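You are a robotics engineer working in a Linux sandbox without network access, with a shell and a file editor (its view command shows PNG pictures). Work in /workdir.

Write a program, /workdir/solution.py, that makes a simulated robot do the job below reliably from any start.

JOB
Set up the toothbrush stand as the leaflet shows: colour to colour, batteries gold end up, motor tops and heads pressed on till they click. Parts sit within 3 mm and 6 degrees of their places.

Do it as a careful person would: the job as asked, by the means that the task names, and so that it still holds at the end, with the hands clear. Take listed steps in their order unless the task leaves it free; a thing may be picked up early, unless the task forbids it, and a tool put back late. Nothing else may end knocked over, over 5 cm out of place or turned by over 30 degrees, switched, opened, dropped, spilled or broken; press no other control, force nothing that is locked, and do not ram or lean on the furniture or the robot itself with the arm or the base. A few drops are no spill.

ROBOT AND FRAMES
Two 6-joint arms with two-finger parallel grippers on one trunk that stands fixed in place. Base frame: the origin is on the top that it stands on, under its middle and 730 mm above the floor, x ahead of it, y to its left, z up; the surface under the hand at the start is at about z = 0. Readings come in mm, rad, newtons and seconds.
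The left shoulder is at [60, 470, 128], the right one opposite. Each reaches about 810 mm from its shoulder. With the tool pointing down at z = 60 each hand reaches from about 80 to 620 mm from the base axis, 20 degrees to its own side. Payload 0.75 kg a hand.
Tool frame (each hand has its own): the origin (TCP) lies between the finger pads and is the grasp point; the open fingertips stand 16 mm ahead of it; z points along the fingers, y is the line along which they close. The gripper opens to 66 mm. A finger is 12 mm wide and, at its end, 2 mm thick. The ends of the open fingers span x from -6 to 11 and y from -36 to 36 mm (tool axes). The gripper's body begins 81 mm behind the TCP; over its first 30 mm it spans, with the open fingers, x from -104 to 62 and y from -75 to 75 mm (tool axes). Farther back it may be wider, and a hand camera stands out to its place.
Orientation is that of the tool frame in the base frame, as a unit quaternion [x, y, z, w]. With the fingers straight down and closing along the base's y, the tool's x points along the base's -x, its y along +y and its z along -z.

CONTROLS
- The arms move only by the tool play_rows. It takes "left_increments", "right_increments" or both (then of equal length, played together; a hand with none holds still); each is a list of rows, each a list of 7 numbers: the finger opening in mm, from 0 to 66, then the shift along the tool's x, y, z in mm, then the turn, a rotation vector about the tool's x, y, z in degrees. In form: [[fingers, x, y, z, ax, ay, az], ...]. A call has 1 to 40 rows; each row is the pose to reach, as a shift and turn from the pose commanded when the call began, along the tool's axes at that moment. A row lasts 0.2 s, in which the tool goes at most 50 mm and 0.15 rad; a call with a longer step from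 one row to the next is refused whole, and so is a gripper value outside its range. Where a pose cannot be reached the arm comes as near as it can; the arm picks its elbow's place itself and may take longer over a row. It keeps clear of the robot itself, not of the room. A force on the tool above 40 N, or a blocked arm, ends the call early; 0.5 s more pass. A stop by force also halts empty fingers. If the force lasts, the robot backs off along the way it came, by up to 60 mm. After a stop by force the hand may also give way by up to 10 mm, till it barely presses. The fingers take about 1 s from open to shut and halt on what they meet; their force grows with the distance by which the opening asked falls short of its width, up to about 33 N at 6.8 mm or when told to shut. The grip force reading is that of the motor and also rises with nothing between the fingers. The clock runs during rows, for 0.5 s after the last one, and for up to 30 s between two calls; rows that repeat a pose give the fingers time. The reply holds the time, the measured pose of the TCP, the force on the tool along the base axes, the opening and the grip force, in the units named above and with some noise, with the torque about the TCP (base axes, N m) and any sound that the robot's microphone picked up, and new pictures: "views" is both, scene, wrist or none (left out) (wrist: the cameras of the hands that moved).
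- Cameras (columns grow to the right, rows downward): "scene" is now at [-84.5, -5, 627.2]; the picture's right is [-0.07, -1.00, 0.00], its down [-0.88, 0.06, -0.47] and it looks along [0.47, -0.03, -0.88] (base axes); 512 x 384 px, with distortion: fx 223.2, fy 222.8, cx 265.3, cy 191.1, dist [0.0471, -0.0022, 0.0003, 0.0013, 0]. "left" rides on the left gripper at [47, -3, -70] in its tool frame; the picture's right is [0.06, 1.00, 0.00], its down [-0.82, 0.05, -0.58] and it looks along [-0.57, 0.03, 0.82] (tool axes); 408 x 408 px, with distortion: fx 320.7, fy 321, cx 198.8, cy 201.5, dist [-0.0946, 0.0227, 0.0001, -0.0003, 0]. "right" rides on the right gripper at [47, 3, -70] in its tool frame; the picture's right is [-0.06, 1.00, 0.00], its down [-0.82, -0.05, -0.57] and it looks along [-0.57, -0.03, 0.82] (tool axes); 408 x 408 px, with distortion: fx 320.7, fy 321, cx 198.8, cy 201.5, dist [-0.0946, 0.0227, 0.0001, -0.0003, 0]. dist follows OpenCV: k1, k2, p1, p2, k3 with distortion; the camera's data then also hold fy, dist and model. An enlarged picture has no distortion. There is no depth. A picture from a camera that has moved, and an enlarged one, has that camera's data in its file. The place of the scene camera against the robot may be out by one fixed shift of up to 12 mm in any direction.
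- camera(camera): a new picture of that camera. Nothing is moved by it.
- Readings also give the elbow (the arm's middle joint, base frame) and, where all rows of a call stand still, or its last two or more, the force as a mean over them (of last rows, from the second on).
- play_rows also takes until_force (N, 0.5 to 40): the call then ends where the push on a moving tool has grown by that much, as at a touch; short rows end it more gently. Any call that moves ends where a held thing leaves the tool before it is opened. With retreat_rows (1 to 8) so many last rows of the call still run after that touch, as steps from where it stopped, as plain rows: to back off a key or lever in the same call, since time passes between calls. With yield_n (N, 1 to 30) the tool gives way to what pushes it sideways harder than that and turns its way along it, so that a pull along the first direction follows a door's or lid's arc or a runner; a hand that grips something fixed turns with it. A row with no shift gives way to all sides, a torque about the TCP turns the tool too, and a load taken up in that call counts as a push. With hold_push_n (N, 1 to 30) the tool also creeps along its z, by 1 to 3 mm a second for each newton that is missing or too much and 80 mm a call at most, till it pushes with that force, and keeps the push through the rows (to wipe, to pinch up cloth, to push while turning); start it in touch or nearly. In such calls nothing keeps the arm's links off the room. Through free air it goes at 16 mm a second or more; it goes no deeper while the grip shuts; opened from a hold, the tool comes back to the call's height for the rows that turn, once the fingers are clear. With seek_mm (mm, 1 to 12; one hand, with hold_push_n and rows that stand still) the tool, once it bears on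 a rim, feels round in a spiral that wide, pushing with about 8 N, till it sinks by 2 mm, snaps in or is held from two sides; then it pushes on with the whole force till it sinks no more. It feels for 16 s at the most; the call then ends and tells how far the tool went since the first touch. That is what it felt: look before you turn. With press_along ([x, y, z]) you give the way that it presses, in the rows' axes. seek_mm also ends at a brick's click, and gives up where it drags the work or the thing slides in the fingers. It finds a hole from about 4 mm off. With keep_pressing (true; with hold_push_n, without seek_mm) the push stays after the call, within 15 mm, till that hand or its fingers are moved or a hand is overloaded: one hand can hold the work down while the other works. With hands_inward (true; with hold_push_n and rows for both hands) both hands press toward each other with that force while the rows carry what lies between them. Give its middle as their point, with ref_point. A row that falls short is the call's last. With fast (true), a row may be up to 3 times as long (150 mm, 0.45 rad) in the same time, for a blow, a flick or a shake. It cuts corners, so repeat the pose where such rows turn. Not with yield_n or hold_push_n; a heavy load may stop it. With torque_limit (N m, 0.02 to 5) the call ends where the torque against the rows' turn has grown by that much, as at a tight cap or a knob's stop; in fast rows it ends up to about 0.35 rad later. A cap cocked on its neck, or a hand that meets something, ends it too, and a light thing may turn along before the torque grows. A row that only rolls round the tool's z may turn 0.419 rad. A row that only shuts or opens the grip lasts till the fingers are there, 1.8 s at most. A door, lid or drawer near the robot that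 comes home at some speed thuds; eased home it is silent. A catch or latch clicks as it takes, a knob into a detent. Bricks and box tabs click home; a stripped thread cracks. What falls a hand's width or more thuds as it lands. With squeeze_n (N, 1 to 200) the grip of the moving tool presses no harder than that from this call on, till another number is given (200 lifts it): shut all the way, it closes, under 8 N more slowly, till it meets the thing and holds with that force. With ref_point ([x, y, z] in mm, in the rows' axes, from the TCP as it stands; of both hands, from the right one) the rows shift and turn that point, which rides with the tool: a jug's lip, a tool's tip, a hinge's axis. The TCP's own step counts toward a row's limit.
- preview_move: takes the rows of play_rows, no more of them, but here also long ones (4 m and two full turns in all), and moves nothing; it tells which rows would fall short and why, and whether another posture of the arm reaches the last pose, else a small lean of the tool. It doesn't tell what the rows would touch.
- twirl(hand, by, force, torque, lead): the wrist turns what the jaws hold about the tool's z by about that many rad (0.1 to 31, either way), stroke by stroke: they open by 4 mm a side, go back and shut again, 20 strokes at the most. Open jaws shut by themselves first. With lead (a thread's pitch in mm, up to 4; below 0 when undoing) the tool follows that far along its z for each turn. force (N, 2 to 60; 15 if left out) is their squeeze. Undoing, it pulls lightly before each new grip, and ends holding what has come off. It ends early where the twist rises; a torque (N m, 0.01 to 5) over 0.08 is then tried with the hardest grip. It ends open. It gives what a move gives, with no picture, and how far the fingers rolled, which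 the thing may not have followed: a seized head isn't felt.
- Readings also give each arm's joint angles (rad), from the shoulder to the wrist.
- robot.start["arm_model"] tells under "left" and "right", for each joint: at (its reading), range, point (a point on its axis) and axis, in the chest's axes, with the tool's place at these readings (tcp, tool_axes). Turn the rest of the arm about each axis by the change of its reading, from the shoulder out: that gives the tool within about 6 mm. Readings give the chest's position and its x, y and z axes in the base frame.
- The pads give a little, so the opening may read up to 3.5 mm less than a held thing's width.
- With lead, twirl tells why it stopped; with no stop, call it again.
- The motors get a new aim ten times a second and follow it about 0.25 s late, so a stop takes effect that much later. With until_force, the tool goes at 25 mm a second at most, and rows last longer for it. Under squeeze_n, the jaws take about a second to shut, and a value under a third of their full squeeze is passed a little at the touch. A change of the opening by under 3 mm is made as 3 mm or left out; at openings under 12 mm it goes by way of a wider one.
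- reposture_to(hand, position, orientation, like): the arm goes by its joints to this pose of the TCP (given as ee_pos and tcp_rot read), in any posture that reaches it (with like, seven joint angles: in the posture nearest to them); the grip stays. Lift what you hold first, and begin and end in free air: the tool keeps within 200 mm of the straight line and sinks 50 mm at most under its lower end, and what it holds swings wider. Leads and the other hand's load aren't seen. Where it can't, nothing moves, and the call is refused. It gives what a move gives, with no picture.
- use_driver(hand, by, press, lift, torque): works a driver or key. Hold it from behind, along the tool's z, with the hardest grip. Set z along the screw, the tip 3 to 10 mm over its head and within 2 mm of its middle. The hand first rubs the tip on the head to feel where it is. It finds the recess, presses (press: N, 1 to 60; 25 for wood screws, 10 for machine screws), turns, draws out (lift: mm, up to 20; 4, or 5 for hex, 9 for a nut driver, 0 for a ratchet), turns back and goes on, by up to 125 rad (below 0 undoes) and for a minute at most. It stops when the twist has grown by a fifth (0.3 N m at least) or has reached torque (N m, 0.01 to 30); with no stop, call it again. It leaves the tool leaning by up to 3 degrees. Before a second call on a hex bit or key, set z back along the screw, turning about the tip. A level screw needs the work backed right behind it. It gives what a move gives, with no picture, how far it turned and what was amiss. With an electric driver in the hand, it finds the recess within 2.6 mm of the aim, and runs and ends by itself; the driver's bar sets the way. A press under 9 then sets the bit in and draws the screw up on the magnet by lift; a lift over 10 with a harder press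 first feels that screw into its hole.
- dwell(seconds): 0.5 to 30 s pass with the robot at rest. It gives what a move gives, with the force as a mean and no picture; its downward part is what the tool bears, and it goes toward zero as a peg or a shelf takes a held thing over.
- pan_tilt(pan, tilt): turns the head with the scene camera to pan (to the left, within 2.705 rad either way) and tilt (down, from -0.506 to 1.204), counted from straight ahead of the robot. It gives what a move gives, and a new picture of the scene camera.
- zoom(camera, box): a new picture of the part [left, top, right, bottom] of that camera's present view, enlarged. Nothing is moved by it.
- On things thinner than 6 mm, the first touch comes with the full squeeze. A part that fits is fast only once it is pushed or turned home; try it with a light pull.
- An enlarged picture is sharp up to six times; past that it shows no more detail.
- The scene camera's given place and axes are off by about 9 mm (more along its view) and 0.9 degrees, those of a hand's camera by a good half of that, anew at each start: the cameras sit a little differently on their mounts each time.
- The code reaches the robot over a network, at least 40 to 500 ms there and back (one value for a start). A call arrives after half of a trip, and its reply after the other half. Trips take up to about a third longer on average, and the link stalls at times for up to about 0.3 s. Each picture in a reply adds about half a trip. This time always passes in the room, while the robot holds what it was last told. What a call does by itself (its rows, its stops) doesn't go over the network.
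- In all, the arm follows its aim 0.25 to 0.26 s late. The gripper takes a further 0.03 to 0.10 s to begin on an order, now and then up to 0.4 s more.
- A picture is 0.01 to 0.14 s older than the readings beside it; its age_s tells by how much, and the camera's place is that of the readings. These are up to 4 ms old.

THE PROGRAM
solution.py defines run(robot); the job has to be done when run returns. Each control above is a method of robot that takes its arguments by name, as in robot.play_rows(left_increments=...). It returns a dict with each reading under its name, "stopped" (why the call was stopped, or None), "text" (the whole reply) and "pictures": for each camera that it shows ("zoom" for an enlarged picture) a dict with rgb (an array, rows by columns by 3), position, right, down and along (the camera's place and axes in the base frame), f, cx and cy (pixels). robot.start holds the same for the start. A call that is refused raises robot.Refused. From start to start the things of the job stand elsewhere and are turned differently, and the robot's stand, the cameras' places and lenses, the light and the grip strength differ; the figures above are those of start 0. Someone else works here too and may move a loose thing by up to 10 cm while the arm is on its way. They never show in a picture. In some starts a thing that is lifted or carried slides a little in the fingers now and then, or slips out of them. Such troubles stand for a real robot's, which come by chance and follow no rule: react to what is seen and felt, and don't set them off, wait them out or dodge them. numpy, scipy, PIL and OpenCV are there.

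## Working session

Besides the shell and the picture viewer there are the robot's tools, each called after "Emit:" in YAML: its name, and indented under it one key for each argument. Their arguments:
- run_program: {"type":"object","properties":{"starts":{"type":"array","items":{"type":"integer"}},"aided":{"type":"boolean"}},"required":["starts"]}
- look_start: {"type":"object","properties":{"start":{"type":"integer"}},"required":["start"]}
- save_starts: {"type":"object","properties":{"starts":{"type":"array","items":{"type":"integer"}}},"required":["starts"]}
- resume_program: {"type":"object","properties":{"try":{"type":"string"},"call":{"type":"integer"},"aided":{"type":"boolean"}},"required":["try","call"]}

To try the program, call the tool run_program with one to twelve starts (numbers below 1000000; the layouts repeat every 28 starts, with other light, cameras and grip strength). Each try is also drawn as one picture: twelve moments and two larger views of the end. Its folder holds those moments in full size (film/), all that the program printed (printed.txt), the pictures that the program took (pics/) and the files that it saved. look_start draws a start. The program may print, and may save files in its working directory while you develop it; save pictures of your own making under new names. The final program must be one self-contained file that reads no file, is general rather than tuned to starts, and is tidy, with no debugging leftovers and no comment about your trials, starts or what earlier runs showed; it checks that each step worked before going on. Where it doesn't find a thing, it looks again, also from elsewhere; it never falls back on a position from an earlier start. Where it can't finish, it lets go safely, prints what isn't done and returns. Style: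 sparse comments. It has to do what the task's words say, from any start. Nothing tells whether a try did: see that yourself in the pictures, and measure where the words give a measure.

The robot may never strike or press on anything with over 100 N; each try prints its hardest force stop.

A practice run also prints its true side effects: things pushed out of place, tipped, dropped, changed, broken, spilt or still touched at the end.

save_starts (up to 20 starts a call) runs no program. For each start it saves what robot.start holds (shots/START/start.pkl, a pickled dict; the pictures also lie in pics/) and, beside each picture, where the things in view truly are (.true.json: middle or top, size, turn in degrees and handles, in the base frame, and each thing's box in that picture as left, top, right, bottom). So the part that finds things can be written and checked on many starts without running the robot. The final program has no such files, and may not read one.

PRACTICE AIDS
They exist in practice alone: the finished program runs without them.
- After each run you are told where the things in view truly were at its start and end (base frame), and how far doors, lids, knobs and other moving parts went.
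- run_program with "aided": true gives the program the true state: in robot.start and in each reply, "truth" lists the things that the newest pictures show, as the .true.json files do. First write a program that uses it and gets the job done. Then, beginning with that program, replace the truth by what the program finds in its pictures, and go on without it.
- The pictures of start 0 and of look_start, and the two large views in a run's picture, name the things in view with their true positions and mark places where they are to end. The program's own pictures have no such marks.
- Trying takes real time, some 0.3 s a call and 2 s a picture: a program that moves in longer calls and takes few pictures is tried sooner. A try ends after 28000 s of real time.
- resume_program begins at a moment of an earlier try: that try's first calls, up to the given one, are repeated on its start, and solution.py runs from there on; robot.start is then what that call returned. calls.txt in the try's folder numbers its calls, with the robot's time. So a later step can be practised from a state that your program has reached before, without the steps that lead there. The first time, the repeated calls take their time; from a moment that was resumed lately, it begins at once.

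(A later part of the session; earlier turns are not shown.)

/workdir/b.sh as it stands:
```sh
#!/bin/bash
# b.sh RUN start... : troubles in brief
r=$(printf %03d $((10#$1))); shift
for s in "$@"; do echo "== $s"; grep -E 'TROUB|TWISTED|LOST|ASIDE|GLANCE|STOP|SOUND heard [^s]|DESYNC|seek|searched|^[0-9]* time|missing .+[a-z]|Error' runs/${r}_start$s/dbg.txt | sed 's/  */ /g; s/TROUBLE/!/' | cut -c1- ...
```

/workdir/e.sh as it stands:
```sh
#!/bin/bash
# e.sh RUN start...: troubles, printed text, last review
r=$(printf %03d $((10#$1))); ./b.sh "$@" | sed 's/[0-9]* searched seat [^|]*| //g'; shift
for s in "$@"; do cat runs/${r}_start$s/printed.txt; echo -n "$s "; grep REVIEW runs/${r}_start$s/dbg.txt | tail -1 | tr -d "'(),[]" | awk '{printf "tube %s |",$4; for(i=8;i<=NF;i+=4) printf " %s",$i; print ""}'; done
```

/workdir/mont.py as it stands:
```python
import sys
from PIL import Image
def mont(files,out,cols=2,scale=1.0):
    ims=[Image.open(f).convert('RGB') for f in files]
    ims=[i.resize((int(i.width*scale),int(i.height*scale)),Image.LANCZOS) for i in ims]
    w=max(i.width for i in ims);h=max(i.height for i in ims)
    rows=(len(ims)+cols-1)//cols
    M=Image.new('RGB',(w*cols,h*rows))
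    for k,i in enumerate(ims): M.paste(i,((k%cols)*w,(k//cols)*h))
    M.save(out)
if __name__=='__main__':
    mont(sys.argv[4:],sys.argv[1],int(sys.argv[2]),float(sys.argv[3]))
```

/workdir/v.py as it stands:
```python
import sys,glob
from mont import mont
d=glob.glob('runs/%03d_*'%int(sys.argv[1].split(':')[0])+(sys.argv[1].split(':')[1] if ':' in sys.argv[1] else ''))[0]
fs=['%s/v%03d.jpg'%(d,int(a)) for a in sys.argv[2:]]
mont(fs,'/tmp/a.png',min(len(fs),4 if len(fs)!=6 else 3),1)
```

Emit:
run_program:
  starts: [74,75,84,85,86,87]

```text
start 74: the program ran to its end; ended at 1153 s after 742 calls; force stops 0; side effects: none; picture: runs/043_start74/film.png
truly, at the start (base frame, mm): red brush handle middle [333.0, 205.0, 47.0], turned 35.0 degrees; black brush battery middle [252.0, 274.0, 33.0], turned -6.0 degrees; yellow brush handle middle [307.0, 348.0, 47.0], turned 51.0 degrees; black brush battery middle [234.0, 306.0, 33.0], turned 43.0 degrees; green brush handle middle [401.0, 335.0, 47.0], turned -176.0 degrees; black brush battery middle [334.0, 299.0, 33.0], turned -135.0 degrees; blue brush handle middle [285.0, 275.0, 47.0], turned -93.0 degrees; black brush battery middle [289.0, 152.0, 33.0], turned -114.0 degrees; orange rinse beaker middle [428.0, 158.0, 43.0], turned 83.0 degrees; teal toothpaste tube middle [366.0, -295.0, 63.0], turned 12.0 degrees; red motor top middle [133.0, -121.0, 13.0], turned -38.0 degrees; red brush head middle [213.0, -361.0, 41.0], turned -90.0 degrees; yellow motor top middle [375.0, -126.0, 13.0], turned 73.0 degrees; yellow brush head middle [213.0, -307.0, 41.0], turned -90.0 degrees; green motor top middle [386.0, -222.0, 21.0], turned 91.0 degrees; green brush head middle [213.0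, -253.0, 41.0], turned -90.0 degrees
truly, at the end (base frame, mm): red brush handle middle [241.0, 61.0, 55.0], turned -90.0 degrees; yellow brush handle middle [241.0, 7.0, 55.0], turned -89.0 degrees; green brush handle middle [241.0, -47.0, 55.0], turned -90.0 degrees; black brush battery middle [242.0, -100.0, 83.0], turned -132.0 degrees; blue brush handle middle [241.0, -101.0, 55.0], turned -92.0 degrees; black brush battery middle [241.0, 62.0, 83.0], turned -114.0 degrees; orange rinse beaker middle [304.0, 34.0, 54.0], turned -70.0 degrees; teal toothpaste tube middle [303.0, -74.0, 71.0], turned -92.0 degrees; red motor top middle [241.0, 61.0, 124.0], turned 109.0 degrees; red brush head middle [239.0, 61.0, 171.0], turned -91.0 degrees; yellow motor top middle [241.0, 7.0, 124.0], turned 81.0 degrees; yellow brush head middle [239.0, 7.0, 171.0], turned -87.0 degrees; green motor top middle [241.0, -47.0, 124.0], turned -152.0 degrees; green brush head middle [239.0, -47.0, 171.0], turned -91.0 degrees; blue motor top middle [241.0, -101.0, 124.0], turned -31.0 degrees; blue brush head middle [240.0, -100.0, 172.0], turned -94.0 degrees

start 75: the program ran to its end; ended at 2112 s after 1302 calls; force stops 0; side effects: none; picture: runs/043_start75/film.png
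truly, at the start (base frame, mm): red brush handle middle [336.0, 331.0, 47.0], turned 168.0 degrees; black brush battery middle [310.0, 256.0, 33.0], turned 107.0 degrees; yellow brush handle middle [369.0, 434.0, 13.0], turned 3.0 degrees; black brush battery middle [277.0, 289.0, 33.0], turned 159.0 degrees; green brush handle middle [246.0, 125.0, 13.0], turned 0.0 degrees; black brush battery middle [289.0, 338.0, 33.0], turned 177.0 degrees; blue brush handle middle [315.0, 379.0, 47.0], turned 128.0 degrees; black brush battery middle [371.0, 176.0, 33.0], turned 3.0 degrees; orange rinse beaker middle [416.0, 307.0, 46.0], turned 41.0 degrees; teal toothpaste tube middle [361.0, -355.0, 55.0], turned -139.0 degrees; red motor top middle [476.0, -217.0, 13.0], turned -24.0 degrees; red brush head middle [263.0, -311.0, 41.0], turned -90.0 degrees; yellow motor top middle [490.0, -118.0, 13.0], turned -126.0 degrees; yellow brush head middle [263.0, -257.0, 41.0], turned -90.0 degrees; green motor top middle [347.0, -109.0, 16.0], turned 56.0 degrees; green brush head middle [263.0, -203.0, 41.0], turned -90.0 degrees
truly, at the end (base frame, mm): red brush handle middle [291.0, 111.0, 55.0], turned -90.0 degrees; black brush battery middle [291.0, 57.0, 83.0], turned 98.0 degrees; yellow brush handle middle [291.0, 57.0, 55.0], turned -90.0 degrees; black brush battery middle [292.0, 3.0, 83.0], turned -170.0 degrees; green brush handle middle [291.0, 3.0, 55.0], turned -88.0 degrees; black brush battery middle [291.0, 111.0, 83.0], turned 172.0 degrees; blue brush handle middle [291.0, -51.0, 55.0], turned -90.0 degrees; black brush battery middle [291.0, -51.0, 83.0], turned 16.0 degrees; orange rinse beaker middle [352.0, 84.0, 54.0], turned 43.0 degrees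; teal toothpaste tube middle [353.0, -24.0, 71.0], turned -90.0 degrees; red motor top middle [291.0, 111.0, 124.0], turned 63.0 degrees; red brush head middle [289.0, 111.0, 171.0], turned -92.0 degrees; yellow motor top middle [291.0, 57.0, 124.0], turned 28.0 degrees; yellow brush head middle [289.0, 57.0, 171.0], turned -91.0 degrees; green motor top middle [291.0, 3.0, 124.0], turned 167.0 degrees; green brush head middle [290.0, 3.0, 171.0], turned -92.0 degrees
Not done: the blue head is not in its place.

start 84: the program ran to its end; ended at 1402 s after 756 calls; force stops 0; side effects: none; picture: runs/043_start84/film.png
truly, at the start (base frame, mm): red brush handle middle [258.0, 306.0, 47.0], turned 178.0 degrees; black brush battery middle [202.0, 382.0, 7.0], turned -1.0 degrees; yellow brush handle middle [331.0, 290.0, 47.0], turned -147.0 degrees; black brush battery middle [275.0, 260.0, 33.0], turned -32.0 degrees; green brush handle middle [214.0, 186.0, 47.0], turned 67.0 degrees; black brush battery middle [325.0, 330.0, 33.0], turned 66.0 degrees; blue brush handle middle [292.0, 205.0, 47.0], turned -122.0 degrees; black brush battery middle [249.0, 123.0, 25.0], turned 148.0 degrees; orange rinse beaker middle [355.0, 210.0, 46.0], turned -90.0 degrees; teal toothpaste tube middle [291.0, -271.0, 63.0], turned 25.0 degrees; red motor top middle [404.0, -286.0, 13.0], turned -48.0 degrees; red brush head middle [199.0, -362.0, 41.0], turned -93.0 degrees; yellow motor top middle [330.0, -143.0, 13.0], turned 106.0 degrees; yellow brush head middle [201.0, -308.0, 41.0], turned -93.0 degrees; green motor top middle [402.0, -168.0, 13.0], turned 104.0 degrees; green brush head middle [204.0, -254.0, 41.0], turned -93.0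 degrees
truly, at the end (base frame, mm): red brush handle middle [241.0, 61.0, 55.0], turned -90.0 degrees; yellow brush handle middle [241.0, 7.0, 55.0], turned -90.0 degrees; black brush battery middle [241.0, 61.0, 83.0], turned -39.0 degrees; green brush handle middle [241.0, -47.0, 55.0], turned -91.0 degrees; black brush battery middle [240.0, 7.0, 83.0], turned 62.0 degrees; blue brush handle middle [241.0, -101.0, 55.0], turned -90.0 degrees; orange rinse beaker middle [302.0, 34.0, 54.0], turned -96.0 degrees; teal toothpaste tube middle [303.0, -73.0, 71.0], turned -90.0 degrees; red motor top middle [241.0, 61.0, 124.0], turned -132.0 degrees; red brush head middle [240.0, 61.0, 171.0], turned -92.0 degrees; yellow motor top middle [241.0, 7.0, 124.0], turned -176.0 degrees; yellow brush head middle [239.0, 7.0, 171.0], turned -90.0 degrees; green motor top middle [241.0, -47.0, 124.0], turned -5.0 degrees; green brush head middle [240.0, -47.0, 171.0], turned -91.0 degrees; blue motor top middle [241.0, -101.0, 124.0], turned -165.0 degrees; blue brush head middle [239.0, -101.0, 171.0], turned -90.0 degrees

start 85: the program ran to its end; ended at 1296 s after 766 calls; force stops 0; side effects: none; picture: runs/043_start85/film.png
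truly, at the start (base frame, mm): red brush handle middle [388.0, 366.0, 47.0], turned -128.0 degrees; black brush battery middle [384.0, 322.0, 33.0], turned -33.0 degrees; yellow brush handle middle [357.0, 429.0, 47.0], turned -136.0 degrees; black brush battery middle [248.0, 325.0, 33.0], turned -133.0 degrees; green brush handle middle [288.0, 245.0, 47.0], turned 149.0 degrees; black brush battery middle [352.0, 305.0, 33.0], turned 171.0 degrees; blue brush handle middle [295.0, 420.0, 47.0], turned -70.0 degrees; black brush battery middle [474.0, 339.0, 7.0], turned -90.0 degrees; orange rinse beaker middle [478.0, 245.0, 42.0], turned 105.0 degrees; teal toothpaste tube middle [437.0, -209.0, 63.0], turned 72.0 degrees; red motor top middle [409.0, -266.0, 21.0], turned -133.0 degrees; red brush head middle [263.0, -261.0, 41.0], turned -90.0 degrees; yellow motor top middle [371.0, -61.0, 18.0], turned 142.0 degrees; yellow brush head middle [263.0, -207.0, 41.0], turned -90.0 degrees; green motor top middle [316.0, -149.0, 21.0], turned 163.0 degrees; green brush head middle [263.0, -153.0, 41.0], turned -90.0 degrees
truly, at the end (base frame, mm): red brush handle middle [291.0, 161.0, 55.0], turned -90.0 degrees; black brush battery middle [291.0, 106.0, 83.0], turned -36.0 degrees; yellow brush handle middle [291.0, 107.0, 55.0], turned -91.0 degrees; green brush handle middle [291.0, 53.0, 55.0], turned -87.0 degrees; black brush battery middle [291.0, 53.0, 83.0], turned 166.0 degrees; blue brush handle middle [291.0, -1.0, 55.0], turned -91.0 degrees; black brush battery middle [291.0, -2.0, 83.0], turned 2.0 degrees; orange rinse beaker middle [353.0, 135.0, 54.0], turned -39.0 degrees; teal toothpaste tube middle [353.0, 26.0, 71.0], turned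 91.0 degrees; red motor top middle [291.0, 161.0, 124.0], turned -98.0 degrees; red brush head middle [289.0, 161.0, 171.0], turned -91.0 degrees; yellow motor top middle [291.0, 107.0, 124.0], turned -71.0 degrees; yellow brush head middle [290.0, 107.0, 171.0], turned -90.0 degrees; green motor top middle [291.0, 53.0, 124.0], turned -44.0 degrees; green brush head middle [289.0, 53.0, 171.0], turned -89.0 degrees; blue motor top middle [291.0, -1.0, 124.0], turned -77.0 degrees

start 86: the program ran to its end; ended at 1554 s after 897 calls; force stops 0; side effects: none; picture: runs/043_start86/film.png
truly, at the start (base frame, mm): red brush handle middle [313.0, 252.0, 47.0], turned 116.0 degrees; black brush battery middle [377.0, 329.0, 33.0], turned -142.0 degrees; yellow brush handle middle [273.0, 444.0, 13.0], turned -179.0 degrees; black brush battery middle [271.0, 293.0, 33.0], turned 81.0 degrees; green brush handle middle [429.0, 114.0, 13.0], turned 27.0 degrees; black brush battery middle [384.0, 382.0, 33.0], turned -26.0 degrees; blue brush handle middle [314.0, 324.0, 47.0], turned -45.0 degrees; black brush battery middle [236.0, 254.0, 33.0], turned 86.0 degrees; orange rinse beaker middle [432.0, 253.0, 46.0], turned -154.0 degrees; teal toothpaste tube middle [363.0, -235.0, 63.0], turned -165.0 degrees; red motor top middle [385.0, -327.0, 21.0], turned 175.0 degrees; red brush head middle [247.0, -310.0, 41.0], turned -94.0 degrees; yellow motor top middle [343.0, -302.0, 21.0], turned 64.0 degrees; yellow brush head middle [250.0, -256.0, 41.0], turned -94.0 degrees; green motor top middle [466.0, -109.0, 13.0], turned -170.0 degrees; green brush head middle [254.0, -202.0, 41.0], turned -94.0 degrees
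truly, at the end (base frame, mm): red brush handle middle [291.0, 111.0, 55.0], turned -92.0 degrees; black brush battery middle [291.0, 56.0, 83.0], turned -147.0 degrees; yellow brush handle middle [291.0, 57.0, 55.0], turned -90.0 degrees; black brush battery middle [291.0, 3.0, 83.0], turned 86.0 degrees; green brush handle middle [291.0, 3.0, 55.0], turned -100.0 degrees; black brush battery middle [291.0, 110.0, 83.0], turned -37.0 degrees; blue brush handle middle [291.0, -51.0, 55.0], turned -92.0 degrees; orange rinse beaker middle [352.0, 84.0, 54.0], turned -158.0 degrees; teal toothpaste tube middle [352.0, -24.0, 71.0], turned -90.0 degrees; red motor top middle [291.0, 111.0, 124.0], turned -106.0 degrees; red brush head middle [290.0, 111.0, 171.0], turned -88.0 degrees; yellow motor top middle [291.0, 57.0, 124.0], turned -152.0 degrees; yellow brush head middle [289.0, 57.0, 171.0], turned -91.0 degrees; green motor top middle [291.0, 3.0, 124.0], turned 32.0 degrees; green brush head middle [289.0, 3.0, 172.0], turned -79.0 degrees; blue motor top middle [291.0, -51.0, 124.0], turned -96.0 degrees
Not done: the green handle does not face the front.
Not done: the green head does not face the front.

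start 87: the program ran to its end; ended at 1637 s after 793 calls; force stops 0; side effects: none; picture: runs/043_start87/film.png
truly, at the start (base frame, mm): red brush handle middle [292.0, 210.0, 47.0], turned -104.0 degrees; black brush battery middle [392.0, 248.0, 33.0], turned -44.0 degrees; yellow brush handle middle [398.0, 312.0, 47.0], turned -78.0 degrees; black brush battery middle [297.0, 360.0, 25.0], turned 21.0 degrees; green brush handle middle [321.0, 95.0, 28.0], turned -129.0 degrees; black brush battery middle [297.0, 256.0, 33.0], turned -101.0 degrees; blue brush handle middle [296.0, 295.0, 47.0], turned 123.0 degrees; black brush battery middle [426.0, 260.0, 33.0], turned 161.0 degrees; orange rinse beaker middle [392.0, 176.0, 46.0], turned -105.0 degrees; teal toothpaste tube middle [403.0, -190.0, 63.0], turned -96.0 degrees; red motor top middle [382.0, -380.0, 21.0], turned -180.0 degrees; red brush head middle [257.0, -350.0, 41.0], turned -91.0 degrees; yellow motor top middle [154.0, -223.0, 13.0], turned -7.0 degrees; yellow brush head middle [258.0, -296.0, 41.0], turned -91.0 degrees; green motor top middle [352.0, -268.0, 21.0], turned 56.0 degrees; green brush head middle [259.0, -242.0, 41.0], turned -91.0 degrees
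truly, at the end (base frame, mm): red brush handle middle [291.0, 61.0, 55.0], turned -90.0 degrees; black brush battery middle [291.0, -47.0, 83.0], turned -107.0 degrees; yellow brush handle middle [291.0, 7.0, 55.0], turned -90.0 degrees; green brush handle middle [291.0, -47.0, 55.0], turned -89.0 degrees; black brush battery middle [291.0, 6.0, 83.0], turned -90.0 degrees; blue brush handle middle [291.0, -101.0, 55.0], turned -90.0 degrees; black brush battery middle [291.0, -101.0, 83.0], turned 155.0 degrees; orange rinse beaker middle [353.0, 34.0, 54.0], turned -101.0 degrees; teal toothpaste tube middle [352.0, -74.0, 71.0], turned -90.0 degrees; red motor top middle [291.0, 61.0, 124.0], turned -158.0 degrees; red brush head middle [289.0, 61.0, 171.0], turned -87.0 degrees; yellow motor top middle [291.0, 7.0, 124.0], turned -72.0 degrees; yellow brush head middle [290.0, 7.0, 171.0], turned -87.0 degrees; green motor top middle [291.0, -47.0, 124.0], turned -74.0 degrees; green brush head middle [290.0, -47.0, 171.0], turned -92.0 degrees; blue motor top middle [291.0, -101.0, 124.0], turned -51.0 degrees
```

```bash
cd /workdir; ./e.sh 43 74 75 84 85 86 87 | cut -c1-1500
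```

```text
== 74
242 searched True 79 | 351 ! the yellow top has gone | (+1) 742 time 1029 | 
== 75
114 ! the red handle is not home | 607 TWISTED blue handle [4.8] [-2.1] | 677 ! the blue head has gone | (+1) 725 ! nowhere to put the green head | (+1) 832 TWISTED green handle [4.1] [-1.6] | (+2) 961 ! the yellow head does not go in | (+5) 1165 GLANCE red head 341 | 1165 ! the red head has been moved | 1229 ! the blue head has gone | 1301 TWISTED green handle [-2.2 -5.7] [ 2.1 -1.3] | 1302 time 1654 | 
== 84
240 searched True 77 | 756 time 1092 | 
== 85
56 searched True 16 | (+1) 766 time 1085 | 
== 86
746 TWISTED green handle [-22.3] [-1.9] | (+1) 878 TWISTED red handle [0.4 4.7] [-1.9 1.9] | 896 TWISTED green handle [-1.8 18.3] [-10. 10.2] | 897 time 1307 | 
== 87
60 GLANCE red top 15 | 60 ! the red top has been moved | 77 LOST red top | 157 ! the blue handle has gone | (+1) 792 TWISTED green handle [-1.4 -3.9] [ 1.4 -1.2] | 793 time 1200 | 
74 tube -1.3 | -0.3 1.0 0.4 -3.0 -0.5 3.3 -1.3 -3.8
Not done: the blue head is not in its place.
75 tube 0.6 | -0.3 -0.7 -2.2 -0.8 -2.7 -0.3 -5.7
84 tube 0.2 | -0.8 0.2 -0.9 1.5 -1.2 -0.4 -1.1 0.3
85 tube 1.5 | 0.6 -0.7 1.5 0.1 -0.6 0.0 0.9 0.2
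Not done: the green handle does not face the front.
Not done: the green head does not face the front.
86 tube 0.6 | 0.4 0.8 -1.8 -2.5 4.7 -2.7 18.3 -1.2
87 tube 0.4 | 0.3 0.5 -1.4 0.6 3.7 2.7 -3.9 -3.4
```

```bash
cd /workdir && cat s.sh; grep -n "blue head" runs/043_start75/dbg.txt | grep -v button | cut -c1-170 | head -60
```

```text
#!/bin/bash
# s.sh RUN START FROM TO [width]
awk -v a=$3 -v b=$4 '$1>=a && $1<=b' runs/$(printf %03d $((10#$1)))_start$2/dbg.txt | grep -v ' button ' | sed 's/  */ /g; s/\[ /[/g; s/-0\. /0 /g; s/0\. /0 /g' | cut -c1-${5:-130}
534:607 ===== blue head 816s
535:607 plan blue head cost 0.9 right tilt 0 at 10 room 8.1
538:610 plan blue head cost 0.9 right tilt 0 at 10 room 8.0
558:630 SET blue head [ 0.9  0.9  0.8 -0.8] False
565:633 PERCHED blue head [ 4.2 -2.1  4.4 -1. ]
566:633 ===== blue head 854s
567:633 plan blue head cost 0.9 right tilt 0 at 10 room 9.8
570:636 plan blue head cost 0.7 right tilt 0 at 10 room 12.9
594:665 SET blue head [0.9 0.2 1.1 0.3] False
608:677   v222 False d [ 0.3  0.3  1.5 -0.  -0.2 -0. ] cam 1.4 n6 GONE blue head 
609:677 TROUBLE the blue head has gone
619:694 ===== blue head 946s
620:694 plan blue head cost 1.4 right tilt -15 at 11 room 13.8
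622:697   v224 False d [ 2.1  0.1  0.8 -0.1  0.   0. ] cam 2.3 n5 GONE blue head 
623:697 TROUBLE the blue head has gone
694:781   v245 True d [ 0.3 -0.  -0.7 -0.1 -0.3  0. ] cam 0.6 n8 GONE tube blue head 
707:795   v248 True d [ 0.5  0.   1.3 -0.2  0.2 -0.1] cam 1.1 n8 GONE blue head 
709:795 ===== blue head 1069s
710:795 plan blue head cost 3.0 right tilt -29 at 13 room 10.0
712:798   v249 False d [-0.9  0.9  2.2  0.5 -0.2  0.1] cam 1.9 n2 GONE blue head 
713:798 TROUBLE the blue head has gone
730:817   v251 True d [ 0.9 -1.2  1.2  0.1 -0.3 -0.1] cam 1.6 n8 GONE blue head 
734:820   v252 True d [-0.  -0.6  0.  -0.   0.1 -0.4] cam 0.5 n3 GONE blue head 
743:831   v254 True d [-1.8  0.2  0.3 -0.2 -0.5 -0.9] cam 1.3 n9 GONE blue head 
745:832   v255 True d [-0.   0.1  0.1  0.   0.1 -0.2] cam 0.4 n4 GONE blue head 
747:832 ===== blue head 1107s
748:832 plan blue head cost 4.4 right tilt -15 at 11 room 9.4
750:835   v256 False d [-0.3  0.8  0.9  0.2 -0.1 -0. ] cam 1.0 n3 GONE blue head 
751:835 TROUBLE the blue head has gone
763:852 ===== blue head 1125s
764:852 plan blue head cost 4.5 right tilt -15 at 11 room 12.8
766:855   v258 False d [-1.  -1.5 -0.1 -0.2  0.5 -0.2] cam 1.6 n8 GONE blue head 
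767:855 TROUBLE the blue head has gone
923:1005   v312 True d [ 0.  -0.  -0.   0.  -0.1 -0. ] cam 1.4 n6 GONE blue head 
924:1007   v313 True d [ 0.   0.1  0.1 -0.2  0.1 -0.2] cam 0.4 n5 GONE blue head 
926:1009   v314 True d [-0.   0.   0.  -0.   0.1 -0.1] cam 0.1 n6 GONE blue head 
933:1015   v315 True d [ 0.   0.   0.  -0.1  0.  -0.2] cam 0.2 n5 GONE blue head 
935:1018   v316 True d [ 0.8 -0.6 -2.   1.  -0.2  0.1] cam 0.5 n8 GONE blue head 
940:1020   v317 True d [ 0.1  0.8  3.3 -0.5 -0.  -2.4] cam 0.9 n12 GONE blue head 
962:1037 ===== blue head 1383s
963:1037 plan blue head cost 5.3 right tilt -29 at 13 room 13.0
965:1041   v323 False d [-0.8 -0.   1.5  0.1  0.1 -0. ] cam 1.4 n8 GONE blue head 
966:1041 TROUBLE the blue head has gone
980:1058 ===== blue head 1400s
981:1060   v325 False d [-1.5 -0.5  1.3  0.2 -0.   0.2] cam 1.6 n2 GONE blue head 
982:1060 TROUBLE the blue head has gone
996:1077 ===== blue head 1414s
997:1077 plan blue head cost 4.4 right tilt -15 at 11 room 13.4
999:1080   v327 False d [ 1.6  1.2 -1.1  0.2 -0.4  0.1] cam 1.9 n4 GONE blue head 
1000:1080 TROUBLE the blue head has gone
1014:1097 ===== blue head 1433s
1015:1097 plan blue head cost 5.3 right tilt -29 at 13 room 14.8
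1017:1100   v329 False d [ 1.3  1.3  0.4 -0.1 -0.5  0.1] cam 1.4 n7 GONE blue head 
1018:1100 TROUBLE the blue head has gone
1032:1117 ===== blue head 1451s
1033:1117 plan blue head cost 6.3 right tilt -15 at 11 room 11.9
1035:1120   v331 False d [ 1.   1.2  0.   0.2 -0.1  0. ] cam 1.2 n5 GONE blue head 
1036:1120 TROUBLE the blue head has gone
1053:1140   v333 True d [ 2.2  1.6  2.4  0.2 -0.4  0.2] cam 2.7 n2 GONE blue head 
1099:1195   v347 True d [ 0.1  0.1  0.1 -0.2  0.1 -0.1] cam 2.0 n5 GONE blue head 
```

```bash
cd /workdir && ./s.sh 43 75 607 700 150
```

```text
607 v195 True d [0.1 0.2 0.1 0.1 0 0.4] cam 0.9 n4 
607 TWISTED blue handle [4.8] [-2.1]
607 ===== blue head 816s
607 plan blue head cost 0.9 right tilt 0 at 10 room 8.1
607 hover at 75
610 v196 True d [-0.1 0.2 0.7 0.1 -0.2 0.2] cam 0.7 n4 
610 plan blue head cost 0.9 right tilt 0 at 10 room 8.0
610 hover at 75
612 v197 True d [0.5 0.8 -0.8 -0.2 0.1 0 ] cam 1.3 n1 
614 v198 True d [0.1 0.4 -0.3 -0.1 0 0.3] cam 0.5 n2 
614 at grasp [1. -0.4 -0.6 -0.1 -0.4 0.3]
615 closed 11.8 want 11.8
617 v199 True d [0.5 0.4 -0.4 -1.3 1.3 1.8] cam 0.0 n1 
617 goes to 0 [286.6 -53.3 138.9] left 0.0
619 v200 True d [0 0 -0.1 0 0.1 -0.4] cam 1.9 n8 
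621 v201 True d [0 0 0 0 0 -0.1] cam 0.4 n6 
621 hover [0.4 0 18.5 0.3 0.2 0.1]
622 entered [-0.3 0.5 7.1 0.1 0 -0.4] [-0.9 -4. 3.3]
623 press 3 [0.4 -0.1 0.2 0.1 0.1 0 ] [1. 1.7 6.3]
624 press 5 [0.9 -1. 3.6 0.3 0.4 0 ] [0.1 0 5.8]
625 press 6.5 [0.2 0.4 5.9 0 0.3 0.1] [3.4 7. 12.9]
626 press 7.5 [1.9 -0.7 6.3 0.1 0.3 0.1] [-0.7 -2.2 10.5]
627 v202 True d [0 0 0 0 -0.1 0 ] cam 1.6 n5 
627 down [0.1 -0.1 0.5 -0.4 0.1 -0.3] [-0.7 -2.2 10.5]
630 v203 True d [1.9 1.7 -0.5 0.3 0.4 -0.3] cam 1.1 n8 
630 SET blue head [0.9 0.9 0.8 -0.8] False
632 v204 True d [-0.9 0 1.8 0.4 0.1 0.3] cam 0.6 n10 
633 v205 True d [5.2 0.2 -4.4 0.2 3.8 -0.5] cam 0.2 n3 
633 PERCHED blue head [4.2 -2.1 4.4 -1. ]
633 ===== blue head 854s
633 plan blue head cost 0.9 right tilt 0 at 10 room 9.8
633 hover at 75
636 v206 True d [-3.9 -0.8 3.3 -0.1 -0.5 -0.1] cam 0.9 n8 
636 plan blue head cost 0.7 right tilt 0 at 10 room 12.9
636 hover at 75
638 v207 True d [-1.1 1.6 -1.3 -1.4 -3.5 0 ] cam 0.3 n8 
641 v208 True d [0 -0.7 1.5 0.2 0.1 -2.8] cam 0.6 n7 
645 at grasp [0.2 -0.2 -0.3 0.1 0.2 0.1]
646 closed 11.6 want 11.8
648 v209 True d [1.7 1.7 -16.2 0.4 2.8 1.2] cam 0.5 n4 
648 goes to 0 [287.1 -53.4 138.7] left 0.0
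650 v210 True d [0 -0.1 0.1 0 0 0.2] cam 0.4 n7 
652 v211 True d [0 0 0 0 0 0.2] cam 1.2 n6 
652 hover [-0.9 -2.8 16.6 -0.3 0 0.2]
654 v212 True d [0 0 0 0 0 0.] cam 0.4 n4 
654 hover [-0.6 -1. 20.9 0.1 0.2 0 ]
656 v213 True d [0 0 0 0 0 0.] cam 0.5 n4 
656 hover [0.3 -0.1 19.3 -0.1 0.2 0 ]
657 entered [-0.8 -0.7 4.9 -0.6 0.4 0.1] [8.1 14.5 3.5]
658 press 3 [1.3 0 2.7 0 0.7 0 ] [0.8 1.1 4.4]
659 press 5 [0.9 0.1 3.2 0 0.4 -0.1] [1.3 3.8 8.4]
660 press 6.5 [0 0.1 3.7 0 0.3 0 ] [5.4 9.4 13.7]
661 press 7.5 [0 0.1 3.9 0 0.3 0 ] [2.3 3.6 12.6]
662 v214 True d [0 0 0 0 0 0.] cam 2.6 n5 
662 down [0.3 0.2 -0.3 -1. 0.5 0.3] [2.3 3.6 12.6]
665 v215 True d [1.5 1.2 -0.6 0.4 0 0 ] cam 1.3 n9 
665 SET blue head [0.9 0.2 1.1 0.3] False
667 v216 True d [-1.3 -0.5 3.3 0.5 -0.2 -0.3] cam 0.9 n10 
668 v217 True d [-4.7 0 7. 0 1.2 -0.2] cam 0.1 n3 
670 v218 True d [-8.2 0 9.7 0.3 -0.8 1.4] cam 0.2 n10 
671 v219 None d [0 0 0 0 0 0.] cam 0.1 n1 
673 v220 None d [0.5 -0.2 -0.1 0.1 -0.1 -0.1] cam 0.7 n10 
674 v221 None d [0 0.3 0 0 0.1 0 ] cam 0.3 n8 
677 v222 False d [0.3 0.3 1.5 0 -0.2 0 ] cam 1.4 n6 GONE blue head 
677 TROUBLE the blue head has gone
694 survey 223 missing []
694 ===== blue head 946s
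694 plan blue head cost 1.4 right tilt -15 at 11 room 13.8
694 hover at 75
697 v224 False d [2.1 0.1 0.8 -0.1 0 0 ] cam 2.3 n5 GONE blue head 
697 TROUBLE the blue head has gone
```

```bash
cd /workdir && grep -n "green head" runs/043_start86/dbg.txt | grep "=====" ; ./s.sh 43 86 640 897 150 | awk '/===== green/{p=1} /===== (red|blue|yellow)/{p=0} p' | head -120
```

```text
529:553 ===== green head 773s
600:623 ===== green head 914s
727 ===== green handle 1085s
727 plan green handle cost 2.6 right tilt 59 at 56 room 8.9
727 hover at 45
731 v252 True d [1.9 -1.8 0.4 0.3 0 -0.1] cam 2.4 n7 
731 plan green handle cost 2.5 right tilt 59 at 56 room 8.9
731 hover at 45
734 v253 True d [0.3 0 -0.2 0.1 0.1 -0.5] cam 0.4 n3 
737 v254 True d [-0.3 -0.2 -0.1 0 0 0 ] cam 0.4 n3 
738 at grasp [-1.5 0 -0.1 -0.1 0.1 -0.1]
739 closed 24.0 want 26.0
740 twisted [1. 1.1 1. 0.1 -0.3 0.4]
745 v255 True d [-0.7 1.2 0.4 -0.2 -1. -0.8] cam 1.0 n11 
746 v256 True d [0.1 0.1 -0.3 0 0.3 0 ] cam 0.1 n3 
746 TWISTED green handle [-22.3] [-1.9]
878 ===== green handle 1283s
878 plan green handle cost 2.3 right tilt 50 at 56 room 8.3
878 hover at 45
881 v306 True d [0.3 -2.1 1.5 0.1 -0.1 0.2] cam 2.9 n7 
881 plan green handle cost 2.1 right tilt 50 at 56 room 8.3
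881 hover at 45
883 v307 True d [0.2 -0.3 -0.5 0 0 0 ] cam 0.6 n3 
885 v308 True d [0.5 0 -0.2 0.1 0.1 -0.3] cam 0.6 n3 
888 at grasp [-0.4 0.9 -0.6 0.1 -0.2 -0.1]
889 closed 25.2 want 26.0
890 twisted [-0.3 -0.5 1.5 0.1 0 0.2]
895 v309 True d [-0.7 1.4 0.1 -0.4 -1. 0.5] cam 1.1 n12 
896 v310 True d [0.1 0.1 0.1 0 0.1 -0.1] cam 0.2 n4 
896 TWISTED green handle [-1.8 18.3] [-10 10.2]
897 ===== stand 1307s
897 end stand loose [330.5 28.8 22.3] tilt 0.0 yaw -90.4
897 end leaflet loose [592.5 -5.6 134.8] tilt 0.2 yaw -90.7
897 end board loose [342. 289.4 9.9] tilt 0.0 yaw -90.5
897 end board loose [326.3 -236.4 10.9] tilt 0.1 yaw -94.1
897 end beaker set [357.9 82.8 53. ] tilt 0.8 yaw 74.6
897 end tube set [357.6 -25.4 71.1] tilt 1.0 yaw -269.9
897 end red handle set [296.3 110 55.3] tilt 1.0 yaw -92.3
897 end yellow handle set [296.2 56.1 54.6] tilt 0.6 yaw -89.7
897 end green handle set [295.3 2.5 55.1] tilt 0.8 yaw -100.4
897 end blue handle set [295. -52.4 54.7] tilt 0.6 yaw -92.4
897 end red top set [296.1 110 122.9] tilt 1.0 yaw -210.2
897 end yellow top set [296.5 56. 122.2] tilt 0.5 yaw -239.2
897 end green top set [295.3 2.7 122.6] tilt 1.0 yaw -68.8
897 end blue top set [295.4 -52. 122.2] tilt 0.7 yaw -165.1
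897 end red head set [294.1 109.7 171.6] tilt 0.6 yaw -88.5
897 end yellow head set [294.6 56. 171. ] tilt 0.2 yaw -93.1
897 end green head set [293. 2.8 172. ] tilt 0.7 yaw -80.2
897 end blue head set [293.4 -51.9 171.7] tilt 0.1 yaw -91.6
897 end battery set [295.7 -52.4 82.5] tilt 0.4 yaw -252.4
897 end battery set [296.2 110.1 83.3] tilt 1.1 yaw -137.5
897 end battery set [296.6 56.3 82.5] tilt 0.5 yaw -269.4
897 end battery set [295.9 2.6 83. ] tilt 0.8 yaw -247.3
897 time 1307
```

```bash
cd /workdir && python3 v.py 43:75 200 201 202 203 204 205 206 208 209 214 215 217 && cp /tmp/a.png /tmp/a75.png
```

```text
(no output)
```

View /tmp/a75.png

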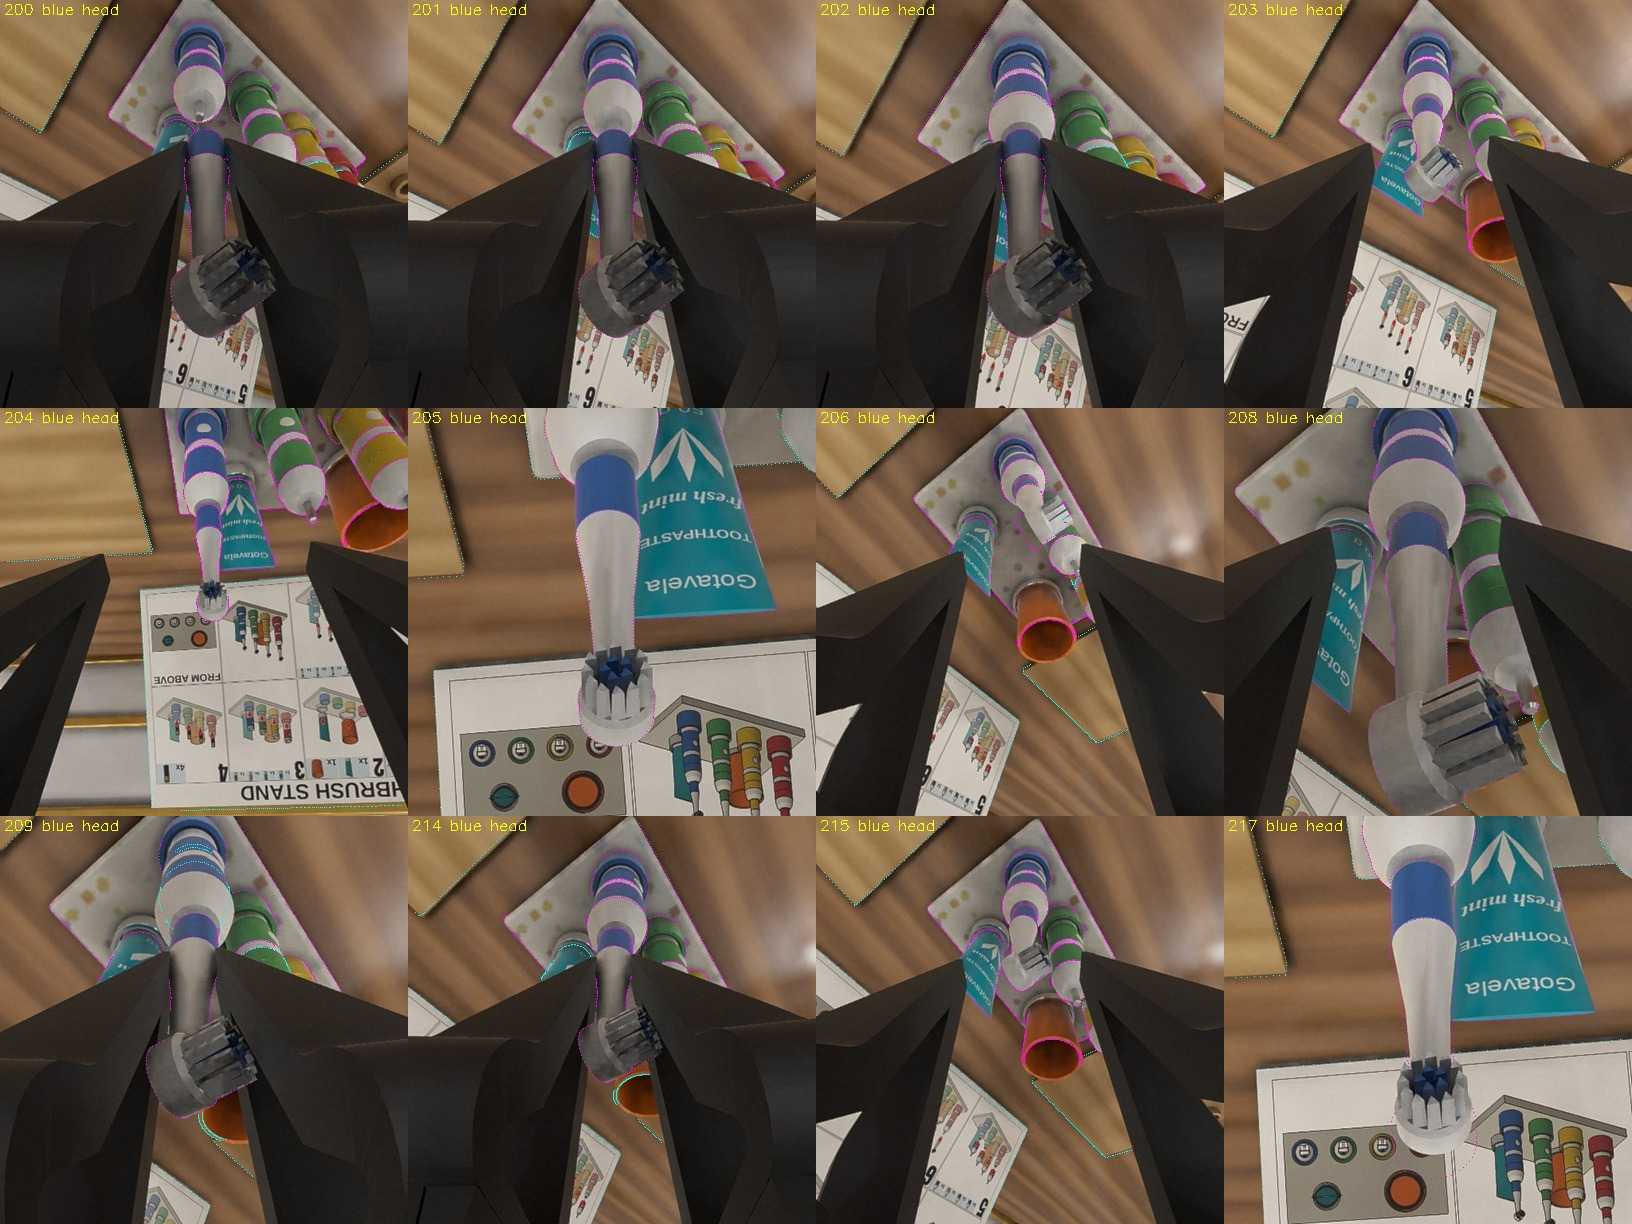

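```bash
cd /workdir && awk '$1>=553 && $1<=727' runs/043_start86/dbg.txt | grep -v "button \(red\|yellow\|blue\)" | sed 's/  */ /g; s/\[ /[/g; s/-0\. /0 /g; s/0\. /0 /g' | cut -c1-130 | awk '/===== green/{p=1} /===== (red|blue|yellow)/{p=0} p' | head -120
```

```text
553 ===== green head 773s
553 plan green head cost 3.5 right tilt -15 at 11 room 6.6
553 hover at 75
556 v186 True d [0.1 2.3 -0.4 0 0.2 0.6] cam 2.4 n6 
556 plan green head cost 3.4 right tilt -15 at 11 room 6.6
556 hover at 75
558 v187 True d [-0.6 0.2 1.2 -0.1 -0.1 1.1] cam 1.2 n2 
560 v188 True d [0 0.3 0.9 0.2 -0.1 -0.1] cam 0.8 n2 
561 at grasp [0.3 0.2 1.2 -0.1 0.1 0 ]
562 closed 11.8 want 11.8
564 v189 True d [0.1 1.3 0.1 -2.3 0.1 1.9] cam 1.3 n2 
564 goes to 0 [294.2 4.1 138.5] left 0.5
566 v190 True d [0.1 1.1 -0.7 -0.2 0.1 -15.3] cam 1.6 n5 
568 v191 True d [0 0.1 -0.1 -0.1 -0.1 -0.3] cam 1.0 n4 
570 v192 True d [0 0 0 0 0 -0.1] cam 0.5 n3 
570 hover [-2. -1.2 19.8 -0.3 0 -0.1]
572 v193 True d [0 0 0 0 0 -0.1] cam 0.3 n3 
572 hover [-0.6 -1. 19.8 -0.1 -0.1 -0.2]
574 v194 True d [0 0 0 0 0 -0.1] cam 0.2 n3 
574 hover [-0.1 -0.3 19.8 -0.1 -0.2 -0.3]
575 entered [1.4 2.1 12.2 1. -0.3 0 ] [3.5 7.5 11.3]
577 v195 True d [0 0 0 0 0 -0.1] cam 0.4 n4 
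579 v196 True d [0 0 0 0 0 -0.1] cam 0.4 n3 
579 hover [0.1 -1.5 23.2 0.1 -0.5 0 ]
581 v197 True d [0 0 0 0 0 -0.1] cam 0.2 n3 
581 hover [0.1 -1.5 22. 0 -0.4 -0.1]
583 v198 True d [0 0 0 -0.1 0 -0.1] cam 0.2 n3 
583 hover [-0.4 -1.9 19.8 -0.3 0.2 -0.2]
585 v199 True d [0 0 0 0.1 0 0 ] cam 0.2 n3 
585 hover [1. 0 20.2 0.3 -0.2 -0.3]
586 entered [0.2 2.9 12.6 1.1 0 -0.1] [3.7 6.3 10.5]
588 v200 True d [0 0 0 0.1 0 0 ] cam 0.3 n4 
590 v201 True d [0 0 0 0 0 -0.] cam 0.5 n4 
590 hover [-0.4 -3.2 17.6 -0.4 0 -0.1]
592 v202 True d [0 0 0 0 0 -0.1] cam 0.3 n4 
592 hover [-1.2 -2.8 19.5 -0.4 0 0 ]
594 v203 True d [0 0 0 0 0 -0.1] cam 0.2 n3 
594 hover [-1.2 -0.2 20.8 0.2 0 -0.2]
596 v204 True d [0 0 0 0 0 -0.1] cam 0.2 n3 
596 hover [-0.7 -0.3 20.8 0.2 -0.2 -0.2]
597 entered [-0.4 1.8 12.4 0.9 -0.2 0.1] [0.8 2.4 7.8]
599 v205 True d [0 0 0 0.1 0 -0.6] cam 0.2 n4 
601 v206 True d [0 0 0 0 0 -0.2] cam 0.3 n3 
601 hover [-1.3 -2.3 21.2 0.2 -0.1 -0.2]
603 v207 True d [0 0 0 -0.1 0 -0.2] cam 0.2 n3 
603 hover [-0.9 -2.9 19.8 -0.2 -0.1 -0.3]
605 v208 True d [0 0 0 0 0 -0.3] cam 0.3 n3 
605 hover [-0.3 -2.2 20.5 -0.1 -0.2 -0.6]
607 v209 True d [0 0 0 0.1 0 -0.6] cam 0.5 n4 
607 hover [-1.1 -1. 20.6 0.3 0 -0.7]
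609 v210 True d [0 0 0 -0.1 0 0 ] cam 0.1 n3 
609 hover [-1. -1.3 19.1 0 0 -0.1]
611 v211 True d [0 0 0 0 0 0.1] cam 0.1 n4 
611 hover [-0.7 -0.8 20.5 0 0 0.1]
612 entered [1.2 1.5 8.6 0.1 -0.2 -0.3] [0.9 0.5 4.6]
613 press 3 [0.7 0.4 1.8 -0.3 0.2 0 ] [-4.7 -7.3 3. ]
614 press 5 [2. 0.4 5.1 -0.5 0.5 0.1] [-2.8 -4.5 5.2]
615 press 6.5 [1.5 -0.5 6.6 0 -0.1 0.2] [2.4 6.5 12.3]
616 press 7.5 [1.8 0 6.8 -0.1 0 0.1] [0.6 2.7 12.8]
617 v212 True d [0 0 0 0 0 -0.4] cam 1.4 n4 
617 down [-0.7 0 2. 0.1 -0.3 -0.8] [0.6 2.7 12.8]
620 v213 True d [-2.5 0.1 -1.4 -2.1 -0.7 3.8] cam 0.6 n5 
620 SET green head [2.1 0.5 2.3 3.3] False
622 button green head yaw -68.1 (40.6) sigma 1.2 score 0.75 off 7
622 button green handle yaw -92.1 (0.6) sigma 2.3 score 0.83 off -15
622 v214 True d [-0.1 -1.7 4.9 1.1 -0.3 18.9] cam 1.6 n12 
623 button green head yaw -71.8 (-3.3) sigma 0.7 score 0.91 off 4
623 v215 True d [5.9 -0.4 -5.6 1.4 3.1 -3.5] cam 0.1 n4 
623 PERCHED green head [4.6 -1.8 2.8 18.5]
623 ===== green head 914s
623 plan green head cost 1.2 left tilt -15 at 11 room 8.7
623 hover at 60
627 v216 True d [-5. 0.2 6.1 0.2 -2.3 0.3] cam 1.1 n8 GONE beaker 
627 plan green head cost 1.0 left tilt -15 at 11 room 11.3
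627 hover at 60
630 v217 True d [0.1 -0.2 0 0 -0.1 0.1] cam 0.2 n8 
630 plan green head cost 1.0 left tilt -15 at 11 room 11.0
630 hover at 60
632 v218 True d [0.1 -0.4 0.2 0.3 0.1 0.2] cam 0.2 n6 
636 button green head yaw -69.1 (2.2) sigma 2.1 score 0.63 off 63
636 v219 True d [0 -0.1 0 0.4 0.2 0.3] cam 0.4 n6 
636 at grasp [-0.5 0.8 -0.8 0 -0.3 0.3]
637 closed 11.5 want 11.8
639 v220 True d [0.6 -0.7 -0.8 0.9 0.9 -0.6] cam 1.2 n4 
639 goes to 0 [294.6 4.3 138.6] left 0.4
641 v221 True d [0 -0.1 0 0.1 0.1 -0.7] cam 1.9 n6 GONE green handle 
643 v222 True d [0 -0.1 0 0.3 0.1 0 ] cam 0.5 n6 
643 hover [2. -1.6 30.9 -0.8 -0.6 -0.2]
645 v223 True d [0.1 -0.3 0.2 0.9 0.4 0.5] cam 0.2 n6 
645 hover [1.6 -3.8 30.8 -0.6 -0.4 0.6]
647 v224 True d [0 -0.1 0 0.4 0.1 1.1] cam 0.1 n6 
647 hover [-0.7 -1.3 30.5 -0.6 -0.3 0.9]
648 SOUND heard snap
649 v225 True d [0 -0.1 0 0.2 0 0.4] cam 0.3 n6 
649 hover [-0.1 -2.7 26.7 -0.8 -0.5 0.1]
651 v226 True d [0 0 0 0.1 0 0.6] cam 0.2 n6 
651 hover [0.1 -2.3 26.7 -0.8 -0.6 0.4]
653 v227 True d [0 0 0 0 0 0.5] cam 0.1 n6 
653 hover [0.2 -2. 26.6 -0.8 -0.6 0.5]
654 entered [0.8 -4.6 23.2 -2.3 -1. -0.2] [0.6 -7.1 31.2]
656 v228 True d [0 -0.2 3.9 4.4 2.2 2.2] cam 0.4 n6 
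658 button green handle yaw -107.9 (-15.7) sigma 2.2 score 0.84 off 44
658 v229 True d [0 0.1 0 0 0 -0.3] cam 1.1 n7 
658 hover [-1. 1.8 -0.8 3.8 -0.6 -0.3]
660 button green handle yaw -109.3 (-2.0) sigma 2.1 score 0.90 off 44
660 v230 True d [0 0 0 0 0.1 0.1] cam 0.2 n8 
660 hover [-0.2 0.8 -1.3 4.3 1.8 0.5]
662 button green handle yaw -109.3 (-1.2) sigma 2.1 score 0.90 off 45
662 v231 True d [0 0.1 0.1 0 0 0.2] cam 0.4 n8 
662 hover [-0.8 1.5 -0.8 3.1 1.5 0.1]
664 button green handle yaw -107.7 (0.8) sigma 2.2 score 0.85 off 46
664 v232 True d [0 0 -0.1 0 0.1 0.1] cam 0.4 n8 
664 hover [-0.6 1.7 0.3 2.5 1.2 0.3]
666 v233 True d [0 0 0 0.1 0.1 0.1] cam 0.3 n6 
666 hover [2.5 1.9 15.2 0.5 0.3 0.2]
668 v234 True d [0 0 0 0.1 0.1 0 ] cam 0.2 n7 
668 hover [2.2 1.1 17.6 0.5 0 0.3]
669 entered [0.8 0.5 7.8 -0.1 -0.1 0.2] [0.3 -0.5 4.4]
670 v235 True d [-0.1 0.3 0 -1.7 -0.9 0.3] cam 0.2 n6 
670 down [1.8 -0.5 7.8 -1.7 -1. 0.6] [0.3 -0.5 4.4]
```

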